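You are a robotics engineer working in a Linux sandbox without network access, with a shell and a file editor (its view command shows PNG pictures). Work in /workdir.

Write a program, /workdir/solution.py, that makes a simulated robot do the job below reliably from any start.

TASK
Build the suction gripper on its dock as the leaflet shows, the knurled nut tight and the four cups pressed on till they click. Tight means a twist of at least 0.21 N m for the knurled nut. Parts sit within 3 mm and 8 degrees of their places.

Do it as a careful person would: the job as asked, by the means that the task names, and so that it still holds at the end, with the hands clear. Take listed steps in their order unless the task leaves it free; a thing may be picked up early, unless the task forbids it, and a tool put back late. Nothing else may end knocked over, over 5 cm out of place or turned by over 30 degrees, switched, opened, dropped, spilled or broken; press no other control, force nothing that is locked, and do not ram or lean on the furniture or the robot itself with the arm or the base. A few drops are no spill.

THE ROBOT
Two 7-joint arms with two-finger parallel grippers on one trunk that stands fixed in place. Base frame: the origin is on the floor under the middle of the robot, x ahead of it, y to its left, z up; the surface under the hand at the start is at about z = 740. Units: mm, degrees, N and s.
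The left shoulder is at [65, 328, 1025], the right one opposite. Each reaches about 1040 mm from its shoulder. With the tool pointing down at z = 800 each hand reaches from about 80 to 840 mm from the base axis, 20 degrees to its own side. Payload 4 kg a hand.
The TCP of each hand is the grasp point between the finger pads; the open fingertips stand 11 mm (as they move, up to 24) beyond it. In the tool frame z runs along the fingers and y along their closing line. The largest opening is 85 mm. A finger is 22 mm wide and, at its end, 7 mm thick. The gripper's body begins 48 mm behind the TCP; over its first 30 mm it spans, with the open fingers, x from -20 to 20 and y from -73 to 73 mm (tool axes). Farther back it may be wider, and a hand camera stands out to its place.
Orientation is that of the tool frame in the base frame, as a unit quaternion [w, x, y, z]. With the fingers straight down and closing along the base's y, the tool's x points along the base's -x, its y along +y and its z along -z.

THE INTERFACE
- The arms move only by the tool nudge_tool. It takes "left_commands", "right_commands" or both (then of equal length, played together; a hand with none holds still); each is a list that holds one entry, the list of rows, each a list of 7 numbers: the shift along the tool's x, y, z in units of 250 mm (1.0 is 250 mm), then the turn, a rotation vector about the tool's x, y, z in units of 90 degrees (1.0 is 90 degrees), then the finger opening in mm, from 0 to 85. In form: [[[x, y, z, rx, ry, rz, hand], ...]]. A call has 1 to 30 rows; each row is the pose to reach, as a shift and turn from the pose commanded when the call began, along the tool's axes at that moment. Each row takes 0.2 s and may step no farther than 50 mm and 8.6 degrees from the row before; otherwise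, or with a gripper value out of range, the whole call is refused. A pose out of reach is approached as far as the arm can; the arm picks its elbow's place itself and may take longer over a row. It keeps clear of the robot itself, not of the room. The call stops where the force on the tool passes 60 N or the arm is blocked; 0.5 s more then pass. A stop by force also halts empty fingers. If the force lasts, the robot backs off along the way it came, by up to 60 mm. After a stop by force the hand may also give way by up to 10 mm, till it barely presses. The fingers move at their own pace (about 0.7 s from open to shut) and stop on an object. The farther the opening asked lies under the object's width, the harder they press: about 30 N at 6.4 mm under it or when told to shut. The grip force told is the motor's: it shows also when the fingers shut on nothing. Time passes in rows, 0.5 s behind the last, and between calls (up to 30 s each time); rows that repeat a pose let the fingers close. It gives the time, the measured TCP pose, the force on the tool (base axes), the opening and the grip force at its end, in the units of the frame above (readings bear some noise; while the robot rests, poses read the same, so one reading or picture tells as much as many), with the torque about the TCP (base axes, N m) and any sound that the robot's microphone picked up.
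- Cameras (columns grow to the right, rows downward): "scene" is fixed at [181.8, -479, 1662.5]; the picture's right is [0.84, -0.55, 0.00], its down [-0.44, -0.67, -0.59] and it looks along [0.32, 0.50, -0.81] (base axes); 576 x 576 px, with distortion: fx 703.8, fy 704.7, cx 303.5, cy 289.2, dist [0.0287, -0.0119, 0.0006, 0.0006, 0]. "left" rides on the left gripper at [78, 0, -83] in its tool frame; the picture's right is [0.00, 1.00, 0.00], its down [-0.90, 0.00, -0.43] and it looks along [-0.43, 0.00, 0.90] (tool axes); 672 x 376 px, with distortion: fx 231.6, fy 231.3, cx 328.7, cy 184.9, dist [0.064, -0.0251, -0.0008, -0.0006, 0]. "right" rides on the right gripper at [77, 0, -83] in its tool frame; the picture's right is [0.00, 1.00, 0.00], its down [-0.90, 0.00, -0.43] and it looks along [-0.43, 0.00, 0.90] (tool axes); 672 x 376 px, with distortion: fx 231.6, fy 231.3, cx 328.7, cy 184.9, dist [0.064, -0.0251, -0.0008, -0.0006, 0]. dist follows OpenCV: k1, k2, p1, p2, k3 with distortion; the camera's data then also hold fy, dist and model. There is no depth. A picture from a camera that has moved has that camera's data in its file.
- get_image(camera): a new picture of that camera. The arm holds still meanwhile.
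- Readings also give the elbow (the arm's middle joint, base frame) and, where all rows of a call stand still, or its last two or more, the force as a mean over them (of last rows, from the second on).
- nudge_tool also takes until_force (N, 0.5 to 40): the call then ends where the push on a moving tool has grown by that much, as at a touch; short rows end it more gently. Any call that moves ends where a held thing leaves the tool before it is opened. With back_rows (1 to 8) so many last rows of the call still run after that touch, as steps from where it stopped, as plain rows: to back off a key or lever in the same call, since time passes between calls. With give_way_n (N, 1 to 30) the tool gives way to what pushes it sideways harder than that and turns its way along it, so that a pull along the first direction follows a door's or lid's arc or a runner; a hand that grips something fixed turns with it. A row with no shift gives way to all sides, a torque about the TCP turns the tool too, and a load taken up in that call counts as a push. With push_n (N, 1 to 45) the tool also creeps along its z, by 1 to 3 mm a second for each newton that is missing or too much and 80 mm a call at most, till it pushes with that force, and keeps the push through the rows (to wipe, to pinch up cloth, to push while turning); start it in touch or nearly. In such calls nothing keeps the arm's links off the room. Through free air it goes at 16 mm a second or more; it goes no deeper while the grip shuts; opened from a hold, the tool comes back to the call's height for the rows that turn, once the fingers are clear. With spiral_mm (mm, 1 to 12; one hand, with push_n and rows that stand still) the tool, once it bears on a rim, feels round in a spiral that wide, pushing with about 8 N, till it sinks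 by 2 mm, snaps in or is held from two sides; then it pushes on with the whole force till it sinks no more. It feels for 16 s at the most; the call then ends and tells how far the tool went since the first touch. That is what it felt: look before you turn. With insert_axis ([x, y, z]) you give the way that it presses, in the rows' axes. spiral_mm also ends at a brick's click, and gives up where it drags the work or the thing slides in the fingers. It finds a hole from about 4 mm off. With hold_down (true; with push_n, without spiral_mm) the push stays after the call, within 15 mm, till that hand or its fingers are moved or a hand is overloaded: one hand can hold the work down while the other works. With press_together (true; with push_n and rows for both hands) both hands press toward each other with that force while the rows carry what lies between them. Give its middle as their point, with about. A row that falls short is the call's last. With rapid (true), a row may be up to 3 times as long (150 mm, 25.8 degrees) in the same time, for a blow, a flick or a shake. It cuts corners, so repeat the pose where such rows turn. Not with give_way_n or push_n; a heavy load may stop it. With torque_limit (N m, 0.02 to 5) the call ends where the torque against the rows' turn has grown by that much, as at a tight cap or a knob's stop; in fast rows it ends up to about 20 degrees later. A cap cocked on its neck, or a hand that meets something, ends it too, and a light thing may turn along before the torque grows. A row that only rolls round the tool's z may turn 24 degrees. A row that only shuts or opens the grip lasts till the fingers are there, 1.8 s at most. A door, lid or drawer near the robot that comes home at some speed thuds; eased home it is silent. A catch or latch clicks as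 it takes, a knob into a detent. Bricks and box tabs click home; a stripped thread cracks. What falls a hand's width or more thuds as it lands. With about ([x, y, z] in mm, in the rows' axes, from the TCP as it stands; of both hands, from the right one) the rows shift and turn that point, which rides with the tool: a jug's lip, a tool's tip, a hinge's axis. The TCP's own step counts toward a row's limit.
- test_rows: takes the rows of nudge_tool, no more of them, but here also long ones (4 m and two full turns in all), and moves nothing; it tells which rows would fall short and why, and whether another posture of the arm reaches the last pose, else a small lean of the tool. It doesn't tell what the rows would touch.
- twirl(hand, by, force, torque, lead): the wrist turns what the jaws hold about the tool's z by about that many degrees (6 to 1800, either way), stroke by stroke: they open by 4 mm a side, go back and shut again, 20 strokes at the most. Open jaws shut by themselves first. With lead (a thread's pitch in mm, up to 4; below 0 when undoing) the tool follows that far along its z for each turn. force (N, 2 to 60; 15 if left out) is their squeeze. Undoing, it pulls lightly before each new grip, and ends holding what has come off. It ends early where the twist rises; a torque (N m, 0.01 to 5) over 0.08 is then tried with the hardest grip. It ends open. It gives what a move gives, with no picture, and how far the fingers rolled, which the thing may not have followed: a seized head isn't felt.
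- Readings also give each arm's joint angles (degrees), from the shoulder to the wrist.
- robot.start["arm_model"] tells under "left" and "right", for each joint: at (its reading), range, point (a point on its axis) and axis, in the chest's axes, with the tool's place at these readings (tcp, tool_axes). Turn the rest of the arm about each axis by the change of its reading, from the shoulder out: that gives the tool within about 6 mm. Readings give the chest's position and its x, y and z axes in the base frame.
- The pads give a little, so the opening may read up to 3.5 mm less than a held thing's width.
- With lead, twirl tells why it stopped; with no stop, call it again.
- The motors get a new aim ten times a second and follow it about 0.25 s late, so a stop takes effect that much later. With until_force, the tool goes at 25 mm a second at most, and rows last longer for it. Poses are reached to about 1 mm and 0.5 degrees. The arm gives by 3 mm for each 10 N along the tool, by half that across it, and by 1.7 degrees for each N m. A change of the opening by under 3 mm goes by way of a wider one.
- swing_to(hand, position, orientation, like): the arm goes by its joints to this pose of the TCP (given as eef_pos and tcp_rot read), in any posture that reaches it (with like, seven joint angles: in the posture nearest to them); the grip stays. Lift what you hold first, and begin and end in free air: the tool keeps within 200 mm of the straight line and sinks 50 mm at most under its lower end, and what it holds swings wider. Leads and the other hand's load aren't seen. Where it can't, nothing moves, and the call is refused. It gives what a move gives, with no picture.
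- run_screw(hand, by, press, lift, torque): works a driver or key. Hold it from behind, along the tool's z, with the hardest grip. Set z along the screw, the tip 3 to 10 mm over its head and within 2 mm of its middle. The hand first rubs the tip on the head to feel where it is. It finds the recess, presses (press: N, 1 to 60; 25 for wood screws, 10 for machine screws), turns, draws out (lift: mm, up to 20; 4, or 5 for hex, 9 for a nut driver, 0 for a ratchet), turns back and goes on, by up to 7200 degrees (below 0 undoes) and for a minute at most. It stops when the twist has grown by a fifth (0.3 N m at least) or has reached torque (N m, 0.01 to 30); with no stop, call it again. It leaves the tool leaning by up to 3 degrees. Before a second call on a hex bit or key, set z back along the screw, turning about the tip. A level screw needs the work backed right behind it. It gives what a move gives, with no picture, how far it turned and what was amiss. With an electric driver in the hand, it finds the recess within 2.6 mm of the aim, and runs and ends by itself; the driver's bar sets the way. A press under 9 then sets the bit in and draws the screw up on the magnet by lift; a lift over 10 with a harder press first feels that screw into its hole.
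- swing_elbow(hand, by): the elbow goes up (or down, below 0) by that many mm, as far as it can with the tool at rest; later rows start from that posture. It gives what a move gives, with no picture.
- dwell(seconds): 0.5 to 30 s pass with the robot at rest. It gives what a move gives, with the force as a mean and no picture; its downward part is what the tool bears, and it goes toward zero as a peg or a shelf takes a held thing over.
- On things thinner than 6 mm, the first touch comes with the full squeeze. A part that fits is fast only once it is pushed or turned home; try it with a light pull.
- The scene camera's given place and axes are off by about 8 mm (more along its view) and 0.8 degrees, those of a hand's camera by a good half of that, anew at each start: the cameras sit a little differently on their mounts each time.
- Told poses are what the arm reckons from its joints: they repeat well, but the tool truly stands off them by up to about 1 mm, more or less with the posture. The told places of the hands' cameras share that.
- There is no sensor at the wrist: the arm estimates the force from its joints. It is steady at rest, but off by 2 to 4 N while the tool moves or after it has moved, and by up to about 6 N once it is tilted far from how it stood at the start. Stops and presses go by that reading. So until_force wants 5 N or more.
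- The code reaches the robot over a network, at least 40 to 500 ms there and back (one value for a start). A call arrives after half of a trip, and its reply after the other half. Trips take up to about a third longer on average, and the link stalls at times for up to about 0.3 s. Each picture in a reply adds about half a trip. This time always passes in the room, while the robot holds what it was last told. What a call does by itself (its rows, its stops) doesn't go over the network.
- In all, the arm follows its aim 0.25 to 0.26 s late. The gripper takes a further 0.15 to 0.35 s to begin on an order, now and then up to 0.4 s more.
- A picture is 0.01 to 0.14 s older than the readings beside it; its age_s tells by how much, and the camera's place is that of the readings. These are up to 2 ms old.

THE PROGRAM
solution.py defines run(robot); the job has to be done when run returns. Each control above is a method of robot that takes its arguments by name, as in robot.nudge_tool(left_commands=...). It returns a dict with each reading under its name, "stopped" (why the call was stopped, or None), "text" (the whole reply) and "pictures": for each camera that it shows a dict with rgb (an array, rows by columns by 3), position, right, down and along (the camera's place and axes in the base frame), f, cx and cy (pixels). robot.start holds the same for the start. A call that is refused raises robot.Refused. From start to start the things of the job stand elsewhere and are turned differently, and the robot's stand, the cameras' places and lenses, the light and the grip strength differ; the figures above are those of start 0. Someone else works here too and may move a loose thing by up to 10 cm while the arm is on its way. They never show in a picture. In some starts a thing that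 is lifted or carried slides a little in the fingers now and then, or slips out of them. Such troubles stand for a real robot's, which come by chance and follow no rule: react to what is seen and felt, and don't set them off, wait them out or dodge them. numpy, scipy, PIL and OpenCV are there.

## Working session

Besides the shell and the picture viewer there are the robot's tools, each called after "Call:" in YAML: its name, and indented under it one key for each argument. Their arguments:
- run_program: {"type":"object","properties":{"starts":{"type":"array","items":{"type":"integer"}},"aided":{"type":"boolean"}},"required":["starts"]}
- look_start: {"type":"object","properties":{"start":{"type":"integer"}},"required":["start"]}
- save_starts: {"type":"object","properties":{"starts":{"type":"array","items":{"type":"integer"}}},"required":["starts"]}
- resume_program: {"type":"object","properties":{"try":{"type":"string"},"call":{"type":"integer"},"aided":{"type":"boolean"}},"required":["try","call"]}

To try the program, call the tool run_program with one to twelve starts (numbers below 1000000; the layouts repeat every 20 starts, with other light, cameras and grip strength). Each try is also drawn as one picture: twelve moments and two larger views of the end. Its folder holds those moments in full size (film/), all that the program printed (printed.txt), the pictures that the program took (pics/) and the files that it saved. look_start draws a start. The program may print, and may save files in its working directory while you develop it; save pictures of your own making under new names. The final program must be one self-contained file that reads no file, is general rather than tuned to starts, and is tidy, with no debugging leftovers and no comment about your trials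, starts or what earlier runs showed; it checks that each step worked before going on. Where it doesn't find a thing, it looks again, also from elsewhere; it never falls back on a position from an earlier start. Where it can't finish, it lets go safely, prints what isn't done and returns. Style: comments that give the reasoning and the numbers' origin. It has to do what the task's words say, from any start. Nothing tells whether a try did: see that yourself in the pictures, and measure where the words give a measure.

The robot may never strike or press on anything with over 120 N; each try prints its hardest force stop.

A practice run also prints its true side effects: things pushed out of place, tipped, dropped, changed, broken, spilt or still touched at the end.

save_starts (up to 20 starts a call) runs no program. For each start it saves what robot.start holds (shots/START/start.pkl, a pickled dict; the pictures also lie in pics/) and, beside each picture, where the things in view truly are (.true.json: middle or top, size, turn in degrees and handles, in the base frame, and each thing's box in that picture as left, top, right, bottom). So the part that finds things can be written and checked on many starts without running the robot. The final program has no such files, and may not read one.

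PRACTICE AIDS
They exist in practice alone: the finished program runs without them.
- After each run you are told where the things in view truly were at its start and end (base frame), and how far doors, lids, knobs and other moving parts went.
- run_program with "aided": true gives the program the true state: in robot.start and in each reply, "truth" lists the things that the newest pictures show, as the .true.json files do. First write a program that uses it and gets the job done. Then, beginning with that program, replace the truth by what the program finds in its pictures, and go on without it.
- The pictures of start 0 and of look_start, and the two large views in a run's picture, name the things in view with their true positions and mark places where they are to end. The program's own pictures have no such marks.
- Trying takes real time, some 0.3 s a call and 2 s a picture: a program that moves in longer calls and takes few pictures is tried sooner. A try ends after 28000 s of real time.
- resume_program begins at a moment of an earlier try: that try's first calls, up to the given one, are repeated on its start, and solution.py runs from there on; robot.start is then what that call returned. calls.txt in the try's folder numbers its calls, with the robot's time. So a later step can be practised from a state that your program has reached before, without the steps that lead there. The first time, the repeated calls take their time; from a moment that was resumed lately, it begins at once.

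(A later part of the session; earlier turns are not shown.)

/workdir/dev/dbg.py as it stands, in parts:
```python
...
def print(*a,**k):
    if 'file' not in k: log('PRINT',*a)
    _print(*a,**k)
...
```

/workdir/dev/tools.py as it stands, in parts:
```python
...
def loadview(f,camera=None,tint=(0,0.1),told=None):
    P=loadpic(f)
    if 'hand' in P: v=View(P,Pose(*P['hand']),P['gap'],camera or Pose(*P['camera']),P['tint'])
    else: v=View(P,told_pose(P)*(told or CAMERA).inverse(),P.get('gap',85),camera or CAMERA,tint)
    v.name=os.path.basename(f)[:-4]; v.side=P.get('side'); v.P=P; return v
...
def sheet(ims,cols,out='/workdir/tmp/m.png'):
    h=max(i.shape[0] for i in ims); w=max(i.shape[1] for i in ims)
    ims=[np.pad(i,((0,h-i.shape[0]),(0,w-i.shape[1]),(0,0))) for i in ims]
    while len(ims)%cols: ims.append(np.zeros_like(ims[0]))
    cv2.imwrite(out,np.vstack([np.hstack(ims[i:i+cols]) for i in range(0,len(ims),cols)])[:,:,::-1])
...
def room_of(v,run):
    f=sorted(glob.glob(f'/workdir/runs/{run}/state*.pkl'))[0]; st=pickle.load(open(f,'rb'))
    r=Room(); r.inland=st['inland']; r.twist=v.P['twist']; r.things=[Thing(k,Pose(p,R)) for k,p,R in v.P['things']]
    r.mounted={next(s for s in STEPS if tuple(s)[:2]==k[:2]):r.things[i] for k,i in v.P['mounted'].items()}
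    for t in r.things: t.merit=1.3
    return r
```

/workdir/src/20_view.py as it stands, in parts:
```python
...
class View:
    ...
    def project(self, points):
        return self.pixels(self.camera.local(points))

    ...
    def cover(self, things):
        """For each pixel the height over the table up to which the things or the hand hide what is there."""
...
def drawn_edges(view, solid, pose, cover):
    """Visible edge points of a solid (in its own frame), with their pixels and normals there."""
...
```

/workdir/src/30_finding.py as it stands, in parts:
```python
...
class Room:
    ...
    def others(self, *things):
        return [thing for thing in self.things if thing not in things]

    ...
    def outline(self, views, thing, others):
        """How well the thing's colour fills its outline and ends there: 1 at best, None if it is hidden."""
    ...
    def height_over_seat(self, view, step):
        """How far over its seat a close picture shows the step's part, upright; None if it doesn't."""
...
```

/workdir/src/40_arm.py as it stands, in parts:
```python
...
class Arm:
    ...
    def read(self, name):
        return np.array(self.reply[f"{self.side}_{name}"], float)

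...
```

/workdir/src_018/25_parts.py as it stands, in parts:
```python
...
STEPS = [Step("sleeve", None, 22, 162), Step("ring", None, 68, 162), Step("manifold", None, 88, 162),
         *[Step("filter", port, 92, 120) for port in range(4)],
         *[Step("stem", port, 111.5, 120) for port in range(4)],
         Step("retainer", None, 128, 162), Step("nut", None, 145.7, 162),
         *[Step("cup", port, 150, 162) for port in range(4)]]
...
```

```bash
cd /workdir && cat src/20_view.py src/25_parts.py dev/tools.py dev/dbg.py; cat dev/h6.py dev/g1.py; ls runs/026_start43 | head -30
```

```text
# ---------------------------------------------------------------- pictures

EDGE_SLOPE = 10.0  # colour change per pixel that counts as half clear; the grain gives 2 to 5


def told_pose(picture):
    u, _, vt = np.linalg.svd(np.array([picture[k] for k in ("right", "down", "along")], float).T)
    return Pose(picture["position"], u @ vt)


def tints(rgb):
    """Red over blue and green over both, as logarithms, which shadows leave as they are."""
    red, green, blue = np.moveaxis(np.log(cv2.GaussianBlur(np.float32(rgb), (0, 0), 1.0) + 4), -1, 0)
    return np.dstack([red - blue, green - (red + blue) / 2])


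def ramp(value, zero, one):
    return np.clip((value - zero) / (one - zero), 0, 1)


class View:
    """One picture of a hand's camera. camera is its pose in the hand, tint the table's in that camera."""

    def __init__(self, picture, hand, gap, camera, tint):
        self.rgb = np.asarray(picture["rgb"])
        self.size = np.array(self.rgb.shape[1::-1])
        self.focal = np.array([picture["f"], picture.get("fy", picture["f"])], float)
        self.centre = np.array([picture["cx"], picture["cy"]], float)
        self.dist = np.array(picture.get("dist", np.zeros(5)), float)
        self.hand, self.gap = hand, gap
        self.smooth = cv2.GaussianBlur(np.float32(self.rgb), (0, 0), 0.7)
        self.adjust(camera, tint)

    def adjust(self, camera, tint):
        self.camera = self.hand * camera
        boxes = hand_boxes(self.gap)[:10].tolist() + [((-20, -74, -75), (20, 74, -48))]
        self.hidden = grown(self.paint([self.hand(Block(*box).corners) for box in boxes]), 2)
        self.painted, self.faces = {}, {}
        self.ground = self.on_level(np.moveaxis(np.indices(self.size[::-1] // 4)[::-1], 0, -1) * 4 + 1.5, TABLE)
        # Against the green table, (warm, green) is (-0.74, 0) for the cups, (0.85, -0.39) for the
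        # retainer, (0.78, -0.12) for the ring, (0.8, 0.08) for the filters, (0, -0.09) for anything grey.
        warm, green = np.moveaxis(tints(self.rgb) - np.float32(tint), -1, 0)
        hue, warmth = green / np.maximum(warm, 0.1), ramp(warm, 0.2, 0.55)
        plain = ramp(np.abs(warm), 0.25, 0.12)
        self.colours = {"blue": ramp(warm, -0.2, -0.5), "red": warmth * ramp(hue, -0.25, -0.35),
                        "orange": warmth * ramp(hue, -0.35, -0.25) * ramp(hue, -0.03, -0.09),
                        "bronze": warmth * ramp(hue, -0.11, -0.04),
                        "plain": plain, "grey": plain * ramp(green, -0.02, -0.065),
                        "green": ramp(np.abs(warm), 0.15, 0.08) * ramp(green, -0.05, -0.02)}

    @property
    def eye(self):
        return self.camera.p

    def pixels(self, points):
        """Pixels of points that are given in the camera's frame."""
        depth = np.maximum(points[..., 2], 1.0)
        x, y = points[..., 0] / depth, points[..., 1] / depth
        # The lens's formula folds back outside the picture, so it is held at the corners' value.
        r2 = np.minimum(x * x + y * y, 2.8)
        k1, k2, p1, p2, k3 = self.dist
        radial = 1 + r2 * (k1 + r2 * (k2 + r2 * k3))
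        return np.stack([x * radial + 2 * p1 * x * y + p2 * (r2 + 2 * x * x),
                         y * radial + 2 * p2 * x * y + p1 * (r2 + 2 * y * y)], -1) * self.focal + self.centre

    def project(self, points):
        return self.pixels(self.camera.local(points))

    def on_level(self, uv, z):
        """Where the pixels' rays meet the height z."""
        uv = np.asarray(uv, float)
        xy = (uv - self.centre) / self.focal
        for _ in range(6):
            xy = xy + (uv - self.pixels(np.append(xy, np.ones_like(xy[..., :1]), -1) * 100)) / self.focal
        rays = np.append(xy, np.ones_like(xy[..., :1]), -1) @ self.camera.R.T
        return self.eye + rays * ((z - self.eye[2]) / np.minimum(rays[..., 2:], -0.02))

    def holds(self, uv, margin=2):
        return np.all((uv >= margin) & (uv <= self.size - 1 - margin), axis=-1)

    def pixel_size(self, point):
        """Millimetres to a pixel there."""
        return max(self.camera.local(point)[2], 40) / self.focal[0]

    def paint(self, hulls, corner=(0, 0), size=None):
        """Convex pieces, each as the height of its top over the table, in the picture or a window of it."""
        image = np.zeros(tuple((self.size if size is None else size)[::-1]), np.uint8)
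        uv = (np.clip(self.project(np.vstack(hulls)) - corner, -9000, 9000) * 16).astype(np.int32)
        outlines = np.split(uv, np.cumsum([len(hull) for hull in hulls])[:-1])
        tops = np.clip([hull[:, 2].max() - TABLE for hull in hulls], 1, 254)
        for i in np.argsort(tops):
            cv2.fillConvexPoly(image, cv2.convexHull(outlines[i]), int(tops[i]), shift=4)
        return image

    def cover(self, things):
        """For each pixel the height over the table up to which the things or the hand hide what is there."""
        cover = np.uint8(self.hidden) * 255
        for thing in things:
            if thing not in self.painted:
                self.painted[thing] = cv2.dilate(self.paint(thing.hulls), np.ones((3, 3), np.uint8))
            cover = np.maximum(cover, self.painted[thing])
        return cover

    def face(self, fixture):
        """The pixels of a fixture's low, plain faces, and how far each is from looking plain.

        A grey part shows on them by its sharp edges, or by being far lighter or darker. Shadows are soft and mild.
        """
        if fixture not in self.faces:
            heights, edges = self.paint(fixture.hulls), np.ones_like(self.hidden)
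            column, row = np.round(drawn_edges(self, fixture.solid, fixture.pose, 0 * heights)[1]).astype(int).T
            edges[4:-4, 4:-4], edges[row, column] = False, True
            face = (heights > 0) & ~grown(edges | (heights > 25), 4)
            slope = np.linalg.norm(np.gradient(self.smooth, axis=(0, 1)), axis=(0, 3))
            light = np.log(self.smooth.mean(2) + 4)
            odd = np.abs(light - np.median(light[face])) if face.any() else 0
            self.faces[fixture] = face, np.maximum(ramp(slope / EDGE_SLOPE, 0.6, 1.2), ramp(odd, 0.5, 0.7))
        return self.faces[fixture]


def disc(radius):
    return cv2.getStructuringElement(cv2.MORPH_ELLIPSE, (2 * radius + 1,) * 2)


def grown(mask, pixels):
    return cv2.dilate(np.uint8(mask), disc(pixels)) > 0


def window(image, corner, size, outside=0):
    return cv2.warpAffine(np.float32(image), np.float32([[1, 0, -corner[0]], [0, 1, -corner[1]]]),
                          (int(size[0]), int(size[1])), flags=cv2.INTER_NEAREST, borderValue=outside)


def sample(image, uv):
    """The image's values at pixels (rows by columns by 2), interpolated."""
    uv = np.clip(uv, -2000, 2000).astype(np.float32)
    return cv2.remap(image, uv[..., 0], uv[..., 1], cv2.INTER_LINEAR, borderMode=cv2.BORDER_REPLICATE)


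# ---------------------------------------------------------------- fitting edges


def drawn_edges(view, solid, pose, cover):
    """Visible edge points of a solid (in its own frame), with their pixels and normals there."""
    step = max(0.8, 1.5 * view.pixel_size(pose(solid.middle)), solid.span / 110)
    points, tangents = solid.visible_edges(pose.local(view.eye), step)
    uv = view.project(pose(points))
    along = view.project(pose(points + 0.2 * tangents)) - uv
    keep = view.holds(uv, 4) & (view.camera.local(pose(points))[:, 2] > 20)
    keep &= np.linalg.norm(along, axis=1) > 0.03 / step
    column, row = np.round(uv[keep]).astype(int).T
    keep[keep] = cover[row, column] < np.clip(pose(points[keep])[:, 2] - TABLE + 2, 1, 255)
    return points[keep], uv[keep], unit(along[keep] @ [[0, 1], [-1, 0]])


def nearest_edges(view, uv, normals, reach):
    """For each point the likeliest edge along its normal: how far off in pixels, and how clear."""
    t = np.arange(-np.ceil(reach) - 1, np.ceil(reach) + 1.1, 0.5)
    profile = sample(view.smooth, uv[:, None] + t[:, None] * normals[:, None])
    slope = np.linalg.norm(profile[:, 2:] - profile[:, :-2], axis=2)
    before, here, after = slope[:, :-2], slope[:, 1:-1], slope[:, 2:]
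    clear = here ** 2 / (here ** 2 + EDGE_SLOPE ** 2) * ((here >= before) & (here > after))
    best = np.argmax(clear * np.exp(-0.5 * (1.5 * t[2:-2] / reach) ** 2), 1)
    pick = np.arange(len(uv)), best
    bend = np.minimum(before[pick] - 2 * here[pick] + after[pick], -1e-3)
    return t[2:-2][best] + np.clip(0.25 * (before[pick] - after[pick]) / bend, -0.3, 0.3), clear[pick]


def likeliest(targets, candidates, typical=None):
    """Of the candidates for x (see fit_edges), the one that lays the drawn edges on the steepest slopes."""
    scores = np.zeros(len(candidates))
    for view, solid, place, cover in targets:
        points, _, normals = drawn_edges(view, solid, place(0 * candidates[0] if typical is None else typical), cover)
        if len(points):
            uv = np.array([view.project(place(x)(points)) for x in candidates])
            one_side, other_side = (sample(view.smooth, uv + way * normals) for way in (1.3, -1.3))
            slopes = np.linalg.norm(one_side - other_side, axis=2)
            scores += np.sum(slopes ** 2 / (slopes ** 2 + (2 * EDGE_SLOPE) ** 2), 1)
    return candidates[np.argmax(scores)]


def grid(*axes):
    return np.array(list(itertools.product(*axes)), float)


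def fit_edges(targets, spread, reaches=(3, 2, 1.5, 1), mount=None, start=None):
    """Fits the edges of solids to those in the pictures, searching so many pixels round by round.

    A target is (view, solid, place, cover): place(x) is the solid's pose, cover what may hide it.
    mount(x), if given, is the camera's pose in the hand. x is expected within spread of start, or of 0.
    Returns x and the share of the drawn edges that the pictures bear out.
    """
    spread = np.asarray(spread, float)
    x = start = np.zeros(len(spread)) if start is None else start

    def camera(view, x):
        return view.hand * mount(x) if mount else view.camera

    def misses(x):
        return np.concatenate([np.sum((view.pixels(camera(view, x).local(place(x)(points))) - goal) * normals, 1)
                               for view, place, points, goal, normals, _ in marks])

    for reach in reaches:
        marks = []
        for view, solid, place, cover in targets:
            view.camera = camera(view, x)
            points, uv, normals = drawn_edges(view, solid, place(x), cover)
            if len(points) >= 8:
                off, clear = nearest_edges(view, uv, normals, reach)
                marks.append((view, place, points, uv + off[:, None] * normals, normals, clear))
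        if not marks:
            return x, 0.0
        clear, miss = np.concatenate([mark[-1] for mark in marks]), misses(x)
        slopes = np.stack([misses(x + step) - miss for step in np.diag(spread / 100)], 1) * 100 / spread
        for _ in range(6):
            weight = clear / (1 + (miss / (0.35 * reach)) ** 2)
            step = np.linalg.solve((slopes.T * weight) @ slopes + np.diag(1 / spread ** 2),
                                   (slopes.T * weight) @ miss + (x - start) / spread ** 2)
            x, miss = x - step, miss - slopes @ step
    return x, float(np.mean(clear * (np.abs(miss) < 0.8)))
# ---------------------------------------------------------------- the things, measured in close pictures

TABLE = 740.0
PORTS = [52.0 * towards(a) for a in (0, 90, 180, 270)]


def cross_arms(half_width, inner, outer, height):
    return [Block((inner, -half_width, 0), (outer, half_width, height)),
            Block((-outer, -half_width, 0), (-inner, half_width, height)),
            Block((-half_width, inner, 0), (half_width, outer, height)),
            Block((-half_width, -outer, 0), (half_width, -inner, height))]


SHAPES = {
    "dock": Solid(Block((-55, -55, 0), (55, 55, 10)), Lathe([(10, 38), (22, 38)]),
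                  Lathe([(22, 16), (86, 16), (88, 14)]), Block((-9.2, -9.2, 88), (9.2, 9.2, 100)),
                  Lathe([(100, 4.7), (162, 4.7)]),
                  *[Lathe([(10, 4.5), (13.5, 4.5)], at=bolt) for bolt in grid((-44, 44), (-44, 44))]),
    "board": Solid(Block((-135.5, -88, 0), (135.5, 88, 14)),
                   *[Lathe([(14, 2.5), (22, 2.5)], at=(x, 60.5)) for x in (-99, -33, 33, 99)],
                   *[Lathe([(2, 8.6), (14, 8.6)], at=(x, -4), hollow=True) for x in (-99, -33, 33, 99)]),
    "leaflet": Solid(Block((0, -215, 0), (2, 215, 305))),
    "sleeve": Solid(Lathe([(0, 25), (46, 25)], [(0, 16.6), (46, 16.6)])),
    "ring": Solid(Lathe([(0, 27), (18.7, 27)], [(0, 16.7), (17.5, 16.7), (18.7, 18)])),
    "manifold": Solid(Lathe([(0, 21), (32, 21)]), *cross_arms(10.5, 15, 41, 31.4),
                      *[Lathe([(0, 15.2), (32, 15.2)], [(5, 8.7), (30, 8.7), (32, 10.6)], at) for at in PORTS],
                      Block((-9.7, -9.7, -1), (9.7, 9.7, 32), hollow=True)),
    "filter": Solid(Lathe([(0, 7), (1, 7.95), (17, 7.95), (18, 7)])),
    "stem": Solid(Lathe([(0, 6.4), (1.5, 7.9), (8, 7.9), (8, 11.6), (16, 11.6), (16, 6.9), (38, 6.9), (38, 4.5),
                         (48, 4.5), (50, 3.2)], [(0, 2.5), (50, 2.5)])),
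    "retainer": Solid(Lathe([(0, 14.1), (17.5, 14.1)], [(0, 5.7), (17.5, 5.7)]), *cross_arms(7.9, 10, 42, 5),
                      *[Lathe([(0, 14.5), (5, 14.5)], [(0, 8.3), (5, 8.3)], at) for at in PORTS]),
    "nut": Solid(Lathe([(0, 15.5), (14.6, 15.5)], [(0, 5.3), (14.6, 5.3)])),
    "cup": Solid(Lathe([(0, 10.6), (14, 10.6), (17, 18), (21, 12.5), (24.8, 18.2), (29, 12.5), (35.5, 20.5)],
                       [(0, 4.2), (30.5, 4.2), (35.5, 20)])),
}

# Colour, how many there are, and the tilts at which one can rest: those of its outline's straight sides.
Look = namedtuple("Look", "colour count tilts")
LOOKS = {
    "board": Look("grey", 1, (0,)), "dock": Look("grey", 1, (0,)), "leaflet": Look("grey", 1, (34,)),
    "sleeve": Look("grey", 1, (0, 90)), "ring": Look("orange", 1, (0, 90)), "manifold": Look("grey", 1, (0,)),
    "filter": Look("bronze", 4, (0, 90)), "stem": Look("grey", 4, (0, 102.5)), "retainer": Look("red", 1, (0,)),
    "nut": Look("grey", 1, (0, 90)), "cup": Look("blue", 4, (0, 66.5, 82.3, 180)),
}
ROUND = ("sleeve", "ring", "filter", "stem", "nut", "cup")
SHINY = ("stem", "nut")
EITHER_WAY_UP = ("sleeve", "ring", "filter", "nut")

# The leaflet's steps in their order: the part, its port (None: the dock's middle), the height of its foot
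# over the table once it is home, and the height of what it has to find (the rod's tip, a port, a barb).
Step = namedtuple("Step", "kind port seat entry")
STEPS = [Step("sleeve", None, 22, 162), Step("ring", None, 68, 162), Step("manifold", None, 88, 162),
         *[Step("filter", port, 92, 120) for port in range(4)],
         *[Step("stem", port, 111.5, 120) for port in range(4)],
         Step("retainer", None, 128, 162), Step("nut", None, 145.7, 162),
         *[Step("cup", port, 150, 162) for port in range(4)]]


def seat_of(step, dock, twist):
    """Where a step's part belongs; twist is the manifold's turn on the dock's square, in degrees."""
    return dock * Pose(0 * Z, turn(Z, twist)) * Pose(at_height(0 * Z if step.port is None else PORTS[step.port],
                                                               step.seat))


class Thing:
    """A thing at a pose. Its own frame has the origin in the middle of its foot and z up when it stands."""

    def __init__(self, kind, pose):
        self.kind, self.pose, self.solid, self.colour = kind, pose, SHAPES[kind], LOOKS[kind].colour
        self.middle = pose(self.solid.middle)
        self.hulls = [pose(hull) for hull in self.solid.hulls]
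        self.points = np.vstack(self.hulls)
        self.foot, self.top = self.points[:, 2].min(), self.points[:, 2].max()
        self.stands = pose.tilt < 20
        self.lies = 20 <= pose.tilt < 160
        self.yaw = heading(pose.axis) if self.lies else pose.yaw
        self.filled, self.merit = None, 0.0  # how well the pictures bore it out: see Room.refine

    @cached_property
    def skin(self):
        return self.pose(self.solid.skin)


def resting(solid, middle, R, level):
    """The pose with these axes in which the solid rests on the level with its middle over the point."""
    return Pose(at_height(middle[:2] - (R @ solid.middle)[:2], level - (solid.points @ R[2]).min()), R)


def tipped(yaw, tilt):
    return turn(Z, yaw) @ turn(Y, tilt)
import glob,pickle,json,sys,os,time
SRC=''.join(open(f).read()+'\n\n' for f in sorted(glob.glob('/workdir/src/*.py')))
exec(compile(SRC,'src','exec'))
np.set_printoptions(precision=2,suppress=True,linewidth=200)
def loadpic(f):
    if f.endswith('.png'):
        P=json.load(open(f[:-4]+'.json')); P['rgb']=cv2.imread(f)[:,:,::-1].copy(); return P
    d=pickle.load(open(f,'rb')); d=d if 'rgb' in d else list(d['pictures'].values())[0]
    if d['rgb'].ndim<3: d['rgb']=cv2.imdecode(d['rgb'],1)
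    return d
def loadview(f,camera=None,tint=(0,0.1),told=None):
    P=loadpic(f)
    if 'hand' in P: v=View(P,Pose(*P['hand']),P['gap'],camera or Pose(*P['camera']),P['tint'])
    else: v=View(P,told_pose(P)*(told or CAMERA).inverse(),P.get('gap',85),camera or CAMERA,tint)
    v.name=os.path.basename(f)[:-4]; v.side=P.get('side'); v.P=P; return v
def crop(v,things,centre,half,S=5,dots=True,gam=0.8,label=None,step=None):
    c=np.round(v.project(np.array(centre,float))).astype(int)
    M=np.array([[S,0,-S*(c[0]-half)],[0,S,-S*(c[1]-half)]],float); n=int(2*half*S)
    im=cv2.warpAffine(v.rgb,M,(n,n),flags=cv2.INTER_CUBIC); im=(255*(im/255.)**gam).astype(np.uint8)
    if dots:
        for sol,pose in things:
            p,_=sol.visible_edges(pose.local(v.eye),step or norm(v.eye-pose.p)/v.focal[0]*2.5)
            for u in (v.project(pose(p))-(c-half))*S:
                cv2.circle(im,(int(u[0]*16),int(u[1]*16)),14,(255,0,255),-1,cv2.LINE_AA,4)
    if label: cv2.putText(im,str(label),(3,14),0,0.5,(255,255,0),1)
    return im
def sheet(ims,cols,out='/workdir/tmp/m.png'):
    h=max(i.shape[0] for i in ims); w=max(i.shape[1] for i in ims)
    ims=[np.pad(i,((0,h-i.shape[0]),(0,w-i.shape[1]),(0,0))) for i in ims]
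    while len(ims)%cols: ims.append(np.zeros_like(ims[0]))
    cv2.imwrite(out,np.vstack([np.hstack(ims[i:i+cols]) for i in range(0,len(ims),cols)])[:,:,::-1])
def survey_views(s):
    fs=sorted(glob.glob('/workdir/runs/0%s_start%d/v*.pkl'%('09' if s<10 else '10',s)))
    return [loadview(f,told=CAMERA.shifted((-2.45,0.7,3.85)) if s==18 and i<4 else None) for i,f in enumerate(fs)]
def truth(s):
    return json.load(open('/workdir/runs/0%s_start%d/truth.json'%('09' if s<10 else '10',s)))
AB={'marker sleeve':'sleeve','bumper ring':'ring','manifold':'manifold','stem retainer':'retainer','bronze filter':'filter','cup stem':'stem','knurled nut':'nut','suction cup':'cup'}
def room_of(v,run):
    f=sorted(glob.glob(f'/workdir/runs/{run}/state*.pkl'))[0]; st=pickle.load(open(f,'rb'))
    r=Room(); r.inland=st['inland']; r.twist=v.P['twist']; r.things=[Thing(k,Pose(p,R)) for k,p,R in v.P['things']]
    r.mounted={next(s for s in STEPS if tuple(s)[:2]==k[:2]):r.things[i] for k,i in v.P['mounted'].items()}
    for t in r.things: t.merit=1.3
    return r
import pickle,time,sys,traceback,json
np.set_printoptions(precision=2,suppress=True,linewidth=200)
AB={'marker sleeve':'sleeve','bumper ring':'ring','manifold':'manifold','stem retainer':'retainer','bronze filter':'filter','cup stem':'stem','knurled nut':'nut','suction cup':'cup'}
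class D: fits=[]; states=0; n=0; t=0; calls=0; truth=None; log=open('log.txt','w'); t0=time.time(); job=None
def log(*a):
    print('%6.1f c%d'%(D.t,D.calls),*a,file=D.log,flush=True)
class Spy:
    def __init__(s,robot): s.robot=robot; s.start=robot.start; s.Refused=robot.Refused
    def __getattr__(s,name):
        f=getattr(s.robot,name)
        def g(**k):
            if D.t>2700: raise SystemError('too long')
            r=f(**k); D.calls+=1; D.t=r.get('t',D.t)
            if name=='get_image': D.P=r['pictures'][k['camera']]; D.truth=r.get('truth')
            elif name!='test_rows':
                side=k.get('hand') or ('left' if 'left_commands' in k else 'right')
                ex={a:b for a,b in r.items() if not a.startswith(('left','right','chest','stopped')) and a not in('t','text','pictures','truth')}
                if r['stopped'] or ex or 'short' in r['text'] or name not in('nudge_tool','swing_to') or (len(k)>1 and name!='swing_to'):
                    log('     ',name,{a:b for a,b in k.items() if a in('until_force','push_n','spiral_mm','by')},np.array(r[side+'_eef_pos']),'F',np.array(r[side+'_force']),'gap',r[side+'_finger_gap'],'j',np.round(r[side+'_joint angles']).astype(int),ex or '',(r['stopped'] or '').replace('the force on the tool changed by as much as was asked','FELT').split(';')[0][:150],[l[:200] for l in r['text'].split('\n') if 'short' in l or 'spiral' in l or 'twist' in l] or '')
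            return r
        return g
_view=Arm.view
def _view_and_save(self,P):
    v=_view(self,P); D.n+=1; Q=dict(P); Q['rgb']=cv2.imencode('.png',np.asarray(Q['rgb']))[1]; j=D.job
    Q.update(gap=v.gap,hand=(v.hand.p,v.hand.R),camera=(self.camera.p,self.camera.R),tint=self.tint,side=self.side,truth=D.truth,
             things=[(t.kind,t.pose.p,t.pose.R) for t in j.room.things],mounted={tuple(s):j.room.things.index(t) for s,t in j.room.mounted.items()},twist=j.room.twist,
             held=j.held and (j.pick.part.kind,j.held.p,j.held.R,j.pick.hold.contact,j.pick.hold.width))
    v.name='v%03d'%D.n; pickle.dump(Q,open(v.name+'.pkl','wb')); log('   look',v.name,self.side,v.hand.p,'gap',v.gap)
    return v
Arm.view=_view_and_save
_fit=fit_edges
def fit_edges(*a,**k):
    r=_fit(*a,**k); D.fits=D.fits[-20:]+[r]; return r
def true_of(t):
    c=[u for u in D.truth or [] if AB.get(u['name'])==t.kind]
    u=min(c,key=lambda u:norm(np.array(u['centre'])-t.middle),default=None)
    return '' if u is None or (t.kind=='cup' and len(c)<4 and norm(np.array(u['centre'])-t.middle)>45) else 'TRUE %s tilt %s err %s'%(u['centre'],u['tilt'],(t.middle-u['centre']).round(1))
def desc(t): return '%s %s tilt %.1f yaw %.1f m%.2f'%(t.kind,t.middle.round(1),t.pose.tilt,t.yaw,t.merit)
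def wrapm(cls,name,before=None,after=None):
    f=getattr(cls,name)
    def g(self,*a,**k):
        t0=time.time(); b=before(self,*a,**k) if before else None
        r=f(self,*a,**k)
        if after: after(self,r,b,time.time()-t0,*a,**k)
        return r
    setattr(cls,name,g)
def showplan(self,plan,b,dt,step):
    if not plan: return log('PLAN none',step)
    k=plan.pick; y,l=yaw_and_lean(k.hand); y2,l2=yaw_and_lean(plan.put); e=Thing(k.part.kind,plan.put*k.hold.part)
    log('PLAN %s %s %s t%.0f c%.1f/%.1f y%.0f l%.0f w%.0f tip%.1f -> %s y%.0f l%.0f (%.1fs)'%(k.arm.side[0],k.part.kind,k.part.middle.round(1),k.part.pose.tilt,k.cost,plan.cost,wrap(y),l,k.hold.width,k.hold.part.local(fingertips(k.hold.width)*Z)[2],'port %s +%.1f'%(step.port,e.foot-740-plan.step.seat) if plan.step else '%s t%.0f +%.1f'%(e.middle[:2].round(),e.pose.tilt,e.foot-740),wrap(y2),l2,dt))
wrapm(Planner,'next_move',None,showplan)
wrapm(Planner,'revised',None,lambda self,p,b,dt,old:showplan(self,p,b,dt,old.step))
def upd(self,r,b,dt,view,part=None):
    for t in self.things:
        if t not in b:
            o=min((u for u in b if u.kind==t.kind),key=lambda u:apart(u.middle,t.middle),default=None)
            if o is None or o is part or apart(o.middle,t.middle)>3 or abs(o.pose.tilt-t.pose.tilt)>10: log('    now',desc(t),'moved %.1f'%apart(o.middle,t.middle) if o else 'new',true_of(t))
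    for o in b:
        if o not in self.things and not any(t.kind==o.kind and apart(t.middle,o.middle)<6 for t in self.things): log('    GONE',desc(o),true_of(o))
wrapm(Room,'update',lambda self,*a,**k:list(self.things),upd)
def inhand(self,r,b,dt,view,lifted=True):
    t=Thing(self.pick.part.kind,view.hand*self.held); (x,s1),(y,s2)=D.fits[:2]; log('    in hand %.1f'%r,x.round(1),'%.2f'%s1,y.round(1),'%.2f'%s2,true_of(t))
wrapm(Job,'see_in_hand',lambda *a,**k:D.fits.clear(),inhand)
wrapm(Room,'refit_gripper',lambda self,v,step,f:(D.fits.clear(),self.seat(step))[1],lambda self,r,b,dt,v,step,f:log('    seat',r and (r.p.round(1),(r.p-b.p).round(1),'yaw %.1f twist %.1f'%(r.yaw,self.twist)),'s%.2f'%D.fits[0][1]))
wrapm(Room,'height_over_seat',None,lambda self,r,b,dt,v,step:log('    HOME' if r is not None and r<6 else '    NOT HOME',step.kind,r,np.hstack(D.fits[-1]) if len(D.fits[-1][0])==3 else '',true_of(Thing(step.kind,self.seat(step)))))
wrapm(Job,'lower',None,lambda self,r,b,dt,plan,seated,feel:log('  lower' if r else '  LOWER FAILED',plan.step.kind,'off',self.pick and self.pick.arm.measured().p-seated.p))
wrapm(Room,'confirm',lambda self,v,k,l:self.one(k[0]),lambda self,r,b,dt,v,k,l:log('  confirm',desc(b),'->',desc(self.one(k[0])),'%.0fs'%dt))
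wrapm(Arm,'untwist',lambda self:log('UNTWIST',self.read('joint angles')))
_print=print
def print(*a,**k):
    if 'file' not in k: log('PRINT',*a)
    _print(*a,**k)
wrapm(Job,'search',lambda self,kinds,first=(),groups=None:[k for k in kinds if self.room.missing(k)] and log('SEARCH',[k for k in kinds if self.room.missing(k)]))
def surveyed(self,r,b,dt):
    for a in self.arms: log(a.side,a.camera.p-CAMERA.p,turn_between(CAMERA.R,a.camera.R),a.tint)
    for t in self.room.things: log('  ',desc(t))
    log('survey real %.0f s'%dt)
wrapm(Job,'survey',None,surveyed)
def save_state(self,step):
    r=self.room; pp=lambda P:(P.p,P.R); log('==== STEP',STEPS.index(step),tuple(step),'real %.0f'%(time.time()-D.t0))
    pickle.dump(dict(step=STEPS.index(step),calls=D.calls,t=D.t,inland=r.inland,twist=r.twist,things=[(t.kind,pp(t.pose),t.merit) for t in r.things],mounted={STEPS.index(s):r.things.index(t) for s,t in r.mounted.items()},
        arms=[dict(shoulder=a.shoulder,offset=a.offset,pose=pp(a.pose),gap=a.gap,camera=pp(a.camera),told_camera=pp(a.told_camera),tint=a.tint) for a in self.arms]),open('state%03d.pkl'%(D.calls if D.states else 0),'wb')); D.states+=(1)
wrapm(Job,'do',save_state)
wrapm(Job,'check_gripper',lambda self:log('CHECK'))
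RESUME=None
_init=Job.__init__
def _init2(self,robot):
    D.job=self
    if RESUME:
        st=pickle.load(open('/workdir/start0_state.pkl' if 0 else RESUME,'rb')); s0=pickle.load(open('/workdir/shots/0/start.pkl','rb'))
        robot.start=dict(robot.start,arm_model=s0['arm_model'],pictures=s0['pictures'])
    _init(self,Spy(robot))
    if RESUME:
        r=self.room; r.inland,r.twist=st['inland'],st['twist']
        for k,p,m in st['things']: r.things.append(Thing(k,Pose(*p))); r.things[-1].merit=m
        r.mounted={STEPS[i]:r.things[j] for i,j in st['mounted'].items()}; D.calls=st['calls']
        for a,d in zip(self.arms,st['arms']):
            for k,v in d.items(): setattr(a,k,Pose(*v) if isinstance(v,tuple) else v)
        self.survey=lambda:None
Job.__init__=_init2
_run=run
def run(robot):
    try: _run(robot)
    except Exception: log(traceback.format_exc()); print(traceback.format_exc().strip().split('\n')[-1][:150])
    log('END real %.0f cpu %.0f'%(time.time()-D.t0,time.process_time()))
exec(open('/workdir/dev/tools.py').read())
# h6.py run views...: whole pictures
ims=[]
for n in sys.argv[2:]:
    P=loadpic(f'/workdir/runs/{sys.argv[1]}/v{int(n):03d}.pkl'); im=(255*(P['rgb']/255.)**0.75).astype(np.uint8); cv2.putText(im,n,(3,14),0,0.5,(255,255,0),1); ims.append(im)
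sheet(ims,2)
exec(open('/workdir/dev/tools.py').read())
# g1.py run views: grey evidence and what is discovered
run=sys.argv[1]; ims=[]
for n in map(int,sys.argv[2:]):
    v=loadview(f'/workdir/runs/{run}/v{n:03d}.pkl'); r=room_of(v,run); old=list(r.things); t0=time.time()
    a,t=r.evidence(v,'grey',r.things); t1=time.time(); r.evidence(v,'grey',r.things); t2=time.time()
    r.discover_missing([v])
    print(n,'%.3f %.3f %.1fs'%(t1-t0,t2-t1,time.time()-t2),[(u.kind,u.middle.round(1),round(u.pose.tilt),round(u.filled,2),round(u.merit,2)) for u in r.things if u not in old])
    im=(255*(v.rgb/255.)**0.75).astype(np.uint8); im[~t]=im[~t]*0.55+np.array([0,0,60]); im[...,0]=np.where(t,np.maximum(im[...,0],255*a),im[...,0]); im[...,1]=np.where(t,im[...,1]*(1-0.7*a),im[...,1]); im[...,2]=np.where(t,im[...,2]*(1-0.7*a),im[...,2])
    cv2.putText(im,str(n),(3,14),0,0.5,(255,255,0),1); ims.append(im)
sheet(ims,2)
calls.txt
film
film.png
log.txt
pics
printed.txt
solution.py
state000.pkl
state039.pkl
state050.pkl
state064.pkl
state079.pkl
state093.pkl
state107.pkl
state122.pkl
state138.pkl
state152.pkl
state167.pkl
state183.pkl
state201.pkl
state215.pkl
state228.pkl
state244.pkl
state259.pkl
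state283.pkl
state297.pkl
state312.pkl
state327.pkl
state353.pkl
state393.pkl
```

```bash
cd /workdir && grep -n -i -E "v09[0-9]|v11[0-9]|NOT HOME|Trying|pop" runs/026_start43/log.txt | cut -c1-200 | head -50
```

```text
62: 138.6 c48 PRINT Trying again: the ring is not in the fingers as planned.
236: 441.9 c197     NOT HOME stem None  
240: 445.4 c199 PRINT Trying again: the stem slipped out of the fingers.
382: 929.5 c318    look v090 right [ 567.84 -351.76  784.25] gap 40.0
384: 936.5 c321    look v091 right [437.02 101.9  957.16] gap 40.0
389: 945.0 c327    look v092 right [ 436.67  101.88 1005.02] gap 49.6
394: 950.6 c329    look v093 right [ 672.03 -122.82  852.54] gap 85.2
398: 958.5 c333    look v094 right [ 670.57 -122.61  785.01] gap 40.0
400: 964.7 c336    look v095 right [485.94  49.29 958.36] gap 40.0
405: 973.4 c342    look v096 right [ 487.05   48.77 1005.35] gap 49.9
410: 977.7 c345    look v097 right [374.17 101.31 952.55] gap 84.8
418: 977.7 c345     NOT HOME cup None [-1. -1. -2.  0.] 
420: 985.9 c347    look v098 right [ 430.31 -480.64  934.27] gap 84.8
422: 991.2 c350    look v099 right [ 444.76 -184.23  933.35] gap 84.8
449:1062.1 c376       nudge_tool {} [517.7  44.6 950.5] F [ 9.5 -2.3 20.7] gap 86.4 j [ 56  24  20 103  15  33 -48] {'heard': 'pop'}  
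455:1068.9 c380    look v110 left [399.5   99.37 919.44] gap 85.2
459:1077.2 c384    look v111 right [ 446.58 -535.47  932.38] gap 84.8
461:1084.4 c387    look v112 right [ 444.25 -184.32  933.03] gap 84.8
462:1086.9 c389    look v113 right [431.02  -0.62 933.33] gap 84.8
463:1089.7 c391    look v114 right [445.05 185.27 956.05] gap 84.8
465:1089.7 c391 PRINT Trying again: no cup is to be seen where a hand can get at it.
467:1092.6 c393    look v115 right [373.63 100.99 951.86] gap 84.8
478:1109.0 c398    look v116 left [219.86 444.85 837.27] gap 85.2
482:1116.5 c402    look v117 left [220.59 445.46 767.58] gap 37.9
484:1123.1 c404    look v118 left [530.11 314.69 803.26] gap 37.9
487:1129.3 c408    look v119 left [530.37 315.45 841.37] gap 50.4
```

```bash
cd /workdir && sed -n 400,480p runs/026_start43/log.txt | cut -c1-220; cat > dev/c1.py <<'E'
exec(open('/workdir/dev/tools.py').read())
run=sys.argv[1]; ims=[]
for n in map(int,sys.argv[2:]):
    v=loadview(f'/workdir/runs/{run}/v{n:03d}.pkl'); r=room_of(v,run)
    for st in STEPS[-4:]:
        if st not in r.mounted: continue
        t=r.mounted[st]; cover=v.cover(r.others(t))
        p,uv,_=drawn_edges(v,t.solid,t.pose,cover); p0,_,_=drawn_edges(v,t.solid,t.pose,0*cover)
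        print(n,st.port,len(p),len(p0),v.project(t.middle),r.outline([v],t,r.others(t)),r.height_over_seat(v,st))
    ims.append((255*(v.rgb/255.)**0.75).astype(np.uint8)); ims.append(np.dstack([v.cover(r.things)]*3))
sheet(ims,2)
E
OMP_NUM_THREADS=1 python3 dev/c1.py 026_start43 97 115
```

```text
 964.7 c336    look v095 right [485.94  49.29 958.36] gap 40.0
 964.7 c336     in hand 0.6 [ 0.   0.  -0.1 -0.1  0. ] 0.56 [ 0.   0.  -0.1 -0.   0. ] 0.56 
 964.7 c336     seat (array([486.9,  49.1, 889.7]), array([ 0.4,  0.2, -0.3]), 'yaw -1.4 twist -1.4') s0.47
 969.5 c338       nudge_tool {'until_force': 8.0} [486.8  48.6 935.1] F [ 2.4 -1.1  2.7] gap 40.0 j [ 47  40  10  69  -7  71 -37] {'heard': 'snap'} stopped in row 8 (right hand): FELT 
 970.2 c339   lower cup off [ 0.09 -0.15  0.85]
 973.4 c342    look v096 right [ 487.05   48.77 1005.35] gap 49.9
 973.4 c342     seat (array([487. ,  49. , 889.8]), array([ 0.2,  0. , -0.2]), 'yaw -1.2 twist -1.4') s0.48
 973.4 c342     HOME cup 1.9311947727812517 [0.57 0.36 1.93 0.59] 
 973.4 c342 CHECK
 977.7 c344       swing_elbow {'by': 300} [374.2 101.4 952.6] F [ 1.8 -0.9 -1.6] gap 84.8 j [ 81  29  21  94  18  48 -74]   
 977.7 c345    look v097 right [374.17 101.31 952.55] gap 84.8
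 977.7 c345     seat (array([486.7,  48.7, 889.8]), array([-0.5, -0.2, -0.2]), 'yaw -1.0 twist -1.4') s0.46
 977.7 c345     HOME cup 0.5698268088429189 [-0.72  0.62  0.57  0.54] 
 977.7 c345     seat (array([435.8, 101.9, 889.8]), array([-0.2,  0.3, -0.2]), 'yaw -1.2 twist -1.7') s0.49
 977.7 c345     HOME cup 2.7339410281918592 [-0.6  -0.3   2.73  0.6 ] 
 977.7 c345     seat (array([488.8, 152.9, 889.8]), array([-0.1,  0.2, -0.2]), 'yaw -1.2 twist -1.7') s0.48
 977.7 c345     HOME cup 1.9643329836247871 [-0.75 -0.82  1.96  0.51] 
 977.7 c345     seat (array([539.8,  99.8, 889.7]), array([ 0.1, -0. , -0.3]), 'yaw -1.2 twist -1.8') s0.48
 977.7 c345     NOT HOME cup None [-1. -1. -2.  0.] 
 977.7 c345 SEARCH ['cup']
 985.9 c347    look v098 right [ 430.31 -480.64  934.27] gap 84.8
 991.2 c349       swing_elbow {'by': 300} [ 445.3 -184.8  933.5] F [-1.  -2.3 -1.7] gap 84.8 j [ 71  18  41 119  18  36 -76]   
 991.2 c350    look v099 right [ 444.76 -184.23  933.35] gap 84.8
 994.6 c352       swing_elbow {'by': 300} [431.5  -0.4 933.6] F [ 2.1 -0.7 -2.1] gap 84.8 j [ 73  24  26 107  16  36 -62]   
 994.6 c353    look v100 right [431.32  -0.58 933.36] gap 84.8
 994.6 c353     now cup [549.6 119.8 890.9] tilt 82.3 yaw -90.1 m0.98 moved 69.1 
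 994.6 c353 ==== STEP 13 ('cup', 0, 150, 162) real 1328
 994.6 c353 PLAN l cup [549.6 119.8 890.9] t82 c6.0/6.8 y-90 l-27 w36 tip10.9 -> [525. 300.] t0 +1.1 y-100 l55 (5.2s)
1006.0 c355       swing_elbow {'by': 300} [ 415.4 -540.8 1036. ] F [ 1.4 -0.8 -1.5] gap 84.8 j [-6 16 33 91 -9 75 41]   
1010.4 c357    look v101 left [550.   115.64 974.  ] gap 85.2
1010.4 c357     GONE cup [549.6 119.8 890.9] tilt 82.3 yaw -90.1 m0.98 
1016.7 c359    look v102 left [441.79 119.33 956.77] gap 85.2
1016.7 c359 PLAN none None
1016.7 c359 SEARCH ['cup']
1023.4 c362    look v103 right [ 446.16 -535.13  933.38] gap 84.8
1030.3 c364       swing_elbow {'by': 300} [ 444.1 -184.2  932.5] F [ 0.  -1.2 -1.2] gap 84.8 j [ 63  17  31 119  24  37 -82]   
1030.3 c365    look v104 right [ 443.83 -183.72  932.52] gap 84.8
1032.9 c367    look v105 right [430.44  -0.83 932.92] gap 84.8
1032.9 c367     now cup [549.5 120.2 890.9] tilt 82.3 yaw -90.0 m1.00 moved 68.9 
1032.9 c367 PLAN l cup [549.5 120.2 890.9] t82 c6.0/6.8 y-90 l-27 w36 tip10.9 -> [525. 300.] t0 +1.1 y-100 l55 (0.1s)
1038.5 c369       swing_elbow {'by': 300} [ 412.8 -540.1 1036.5] F [ 1.6  0.2 -1.4] gap 84.8 j [ -2  17  38  92 -11  76  42]   
1042.7 c371    look v106 left [548.21 115.65 973.66] gap 85.2
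1042.7 c371     GONE cup [549.5 120.2 890.9] tilt 82.3 yaw -90.0 m1.00 
1048.5 c373    look v107 left [441.28 119.04 956.13] gap 85.2
1048.5 c373     now cup [619.6  47.8 756.7] tilt 66.5 yaw 139.7 m0.72 moved 132.8 
1048.5 c373 PLAN none None
1048.5 c373 PLAN l cup [619.6  47.8 756.7] t66 c2.1/2.1 y-40 l-3 w41 tip28.8 -> [525. 300.] t66 +0.0 y-40 l-3 (4.6s)
1058.3 c375    look v108 left [609.55  56.51 843.78] gap 85.2
1058.3 c375     GONE cup [619.6  47.8 756.7] tilt 66.5 yaw 139.7 m0.72 
1062.1 c376       nudge_tool {} [517.7  44.6 950.5] F [ 9.5 -2.3 20.7] gap 86.4 j [ 56  24  20 103  15  33 -48] {'heard': 'pop'}  
1062.1 c377    look v109 left [513.65  41.84 948.68] gap 86.4
1062.1 c377     now cup [514.4  96.5 890.9] tilt 82.3 yaw 159.8 m1.02 moved 55.0 
1062.1 c377 PLAN none None
1062.1 c377 PLAN none Step(kind='cup', port=0, seat=150, entry=162)
1068.9 c379       swing_elbow {'by': 300} [399.2  99.6 919.5] F [ 1.6  1.8 -0.5] gap 85.2 j [ 68  14  25 124  23  28 -66]   
1068.9 c380    look v110 left [399.5   99.37 919.44] gap 85.2
1068.9 c380     GONE cup [514.4  96.5 890.9] tilt 82.3 yaw 159.8 m1.02 
1068.9 c380 SEARCH ['cup']
1074.7 c382       swing_elbow {'by': 300} [ 412.5  539.7 1037.9] F [ 1.1  0.7 -2. ] gap 85.2 j [-10  15  28  92  -7  75  39]   
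1077.2 c384    look v111 right [ 446.58 -535.47  932.38] gap 84.8
1084.4 c386       swing_elbow {'by': 300} [ 444.3 -185.   933.1] F [-0.2 -1.8 -3.4] gap 84.8 j [ 58  16  24 119  27  38 -85]   
1084.4 c387    look v112 right [ 444.25 -184.32  933.03] gap 84.8
1086.9 c389    look v113 right [431.02  -0.62 933.33] gap 84.8
1089.7 c391    look v114 right [445.05 185.27 956.05] gap 84.8
1089.7 c391     now cup [209.5 435.8 757.8] tilt 180.0 yaw -0.0 m1.52 moved 397.6 
1089.7 c391 PRINT Trying again: no cup is to be seen where a hand can get at it.
1089.7 c391 CHECK
1092.6 c393    look v115 right [373.63 100.99 951.86] gap 84.8
1092.6 c393     seat (array([486.7,  48.7, 889.6]), array([ 0. , -0.2, -0.4]), 'yaw -1.1 twist -1.9') s0.49
1092.6 c393     HOME cup 0.5606870377636833 [-0.73  0.51  0.56  0.56] 
1092.6 c393     seat (array([435.7, 101.9, 889.6]), array([-0.2,  0.2, -0.4]), 'yaw -1.2 twist -2.2') s0.49
1092.6 c393     HOME cup 2.8420203083140345 [-0.54 -0.35  2.84  0.55] 
1092.6 c393     seat (array([488.8, 152.8, 889.8]), array([-0.1,  0.2, -0.2]), 'yaw -1.2 twist -2.2') s0.48
1092.6 c393     HOME cup 1.7538464710163797 [-0.65 -0.73  1.75  0.52] 
1092.6 c393 ==== STEP 13 ('cup', 0, 150, 162) real 1439
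1092.6 c393 PLAN l cup [209.5 435.8 757.8] t180 c5.0/5.9 y40 l-45 w36 tip24.4 -> [525. 325.] t82 +0.0 y120 l53 (3.1s)
1104.4 c395       swing_elbow {'by': 300} [ 411.2 -540.  1038.2] F [-1.   0.7 -0.5] gap 84.8 j [-15  15  21  92  -5  75  37]   
1109.0 c397       swing_elbow {'by': 300} [219.2 444.  837.9] F [ 1.5  0.3 -0.3] gap 85.2 j [-31  42  10 113  -6  71   6]   
1109.0 c398    look v116 left [219.86 444.85 837.27] gap 85.2
1109.0 c398     now cup [209.9 437.  757.8] tilt 180.0 yaw -180.0 m1.42 moved 1.3 
1109.0 c398 PLAN l cup [209.9 437.  757.8] t180 c4.2/5.1 y40 l-45 w36 tip24.4 -> [525. 325.] t82 +0.0 y120 l53 (0.6s)
97 0 0 0 [336.32 -42.59] None None
97 1 346 346 [248.62  44.97] 0.9514902234077454 1.9829391169983193
97 2 338 345 [331.88 133.58] 0.9593056358425194 2.7360212052094823
97 3 360 360 [420.15  48.43] 0.9522818326950073 0.5443810524900257
115 1 341 341 [248.9   41.65] 0.9513605237007141 1.787199084606054
115 2 341 348 [332.21 132.05] 0.9561821180424995 2.8387129160757034
115 3 356 356 [422.17  46.44] 0.9480225443840028 0.5594817752923341
```

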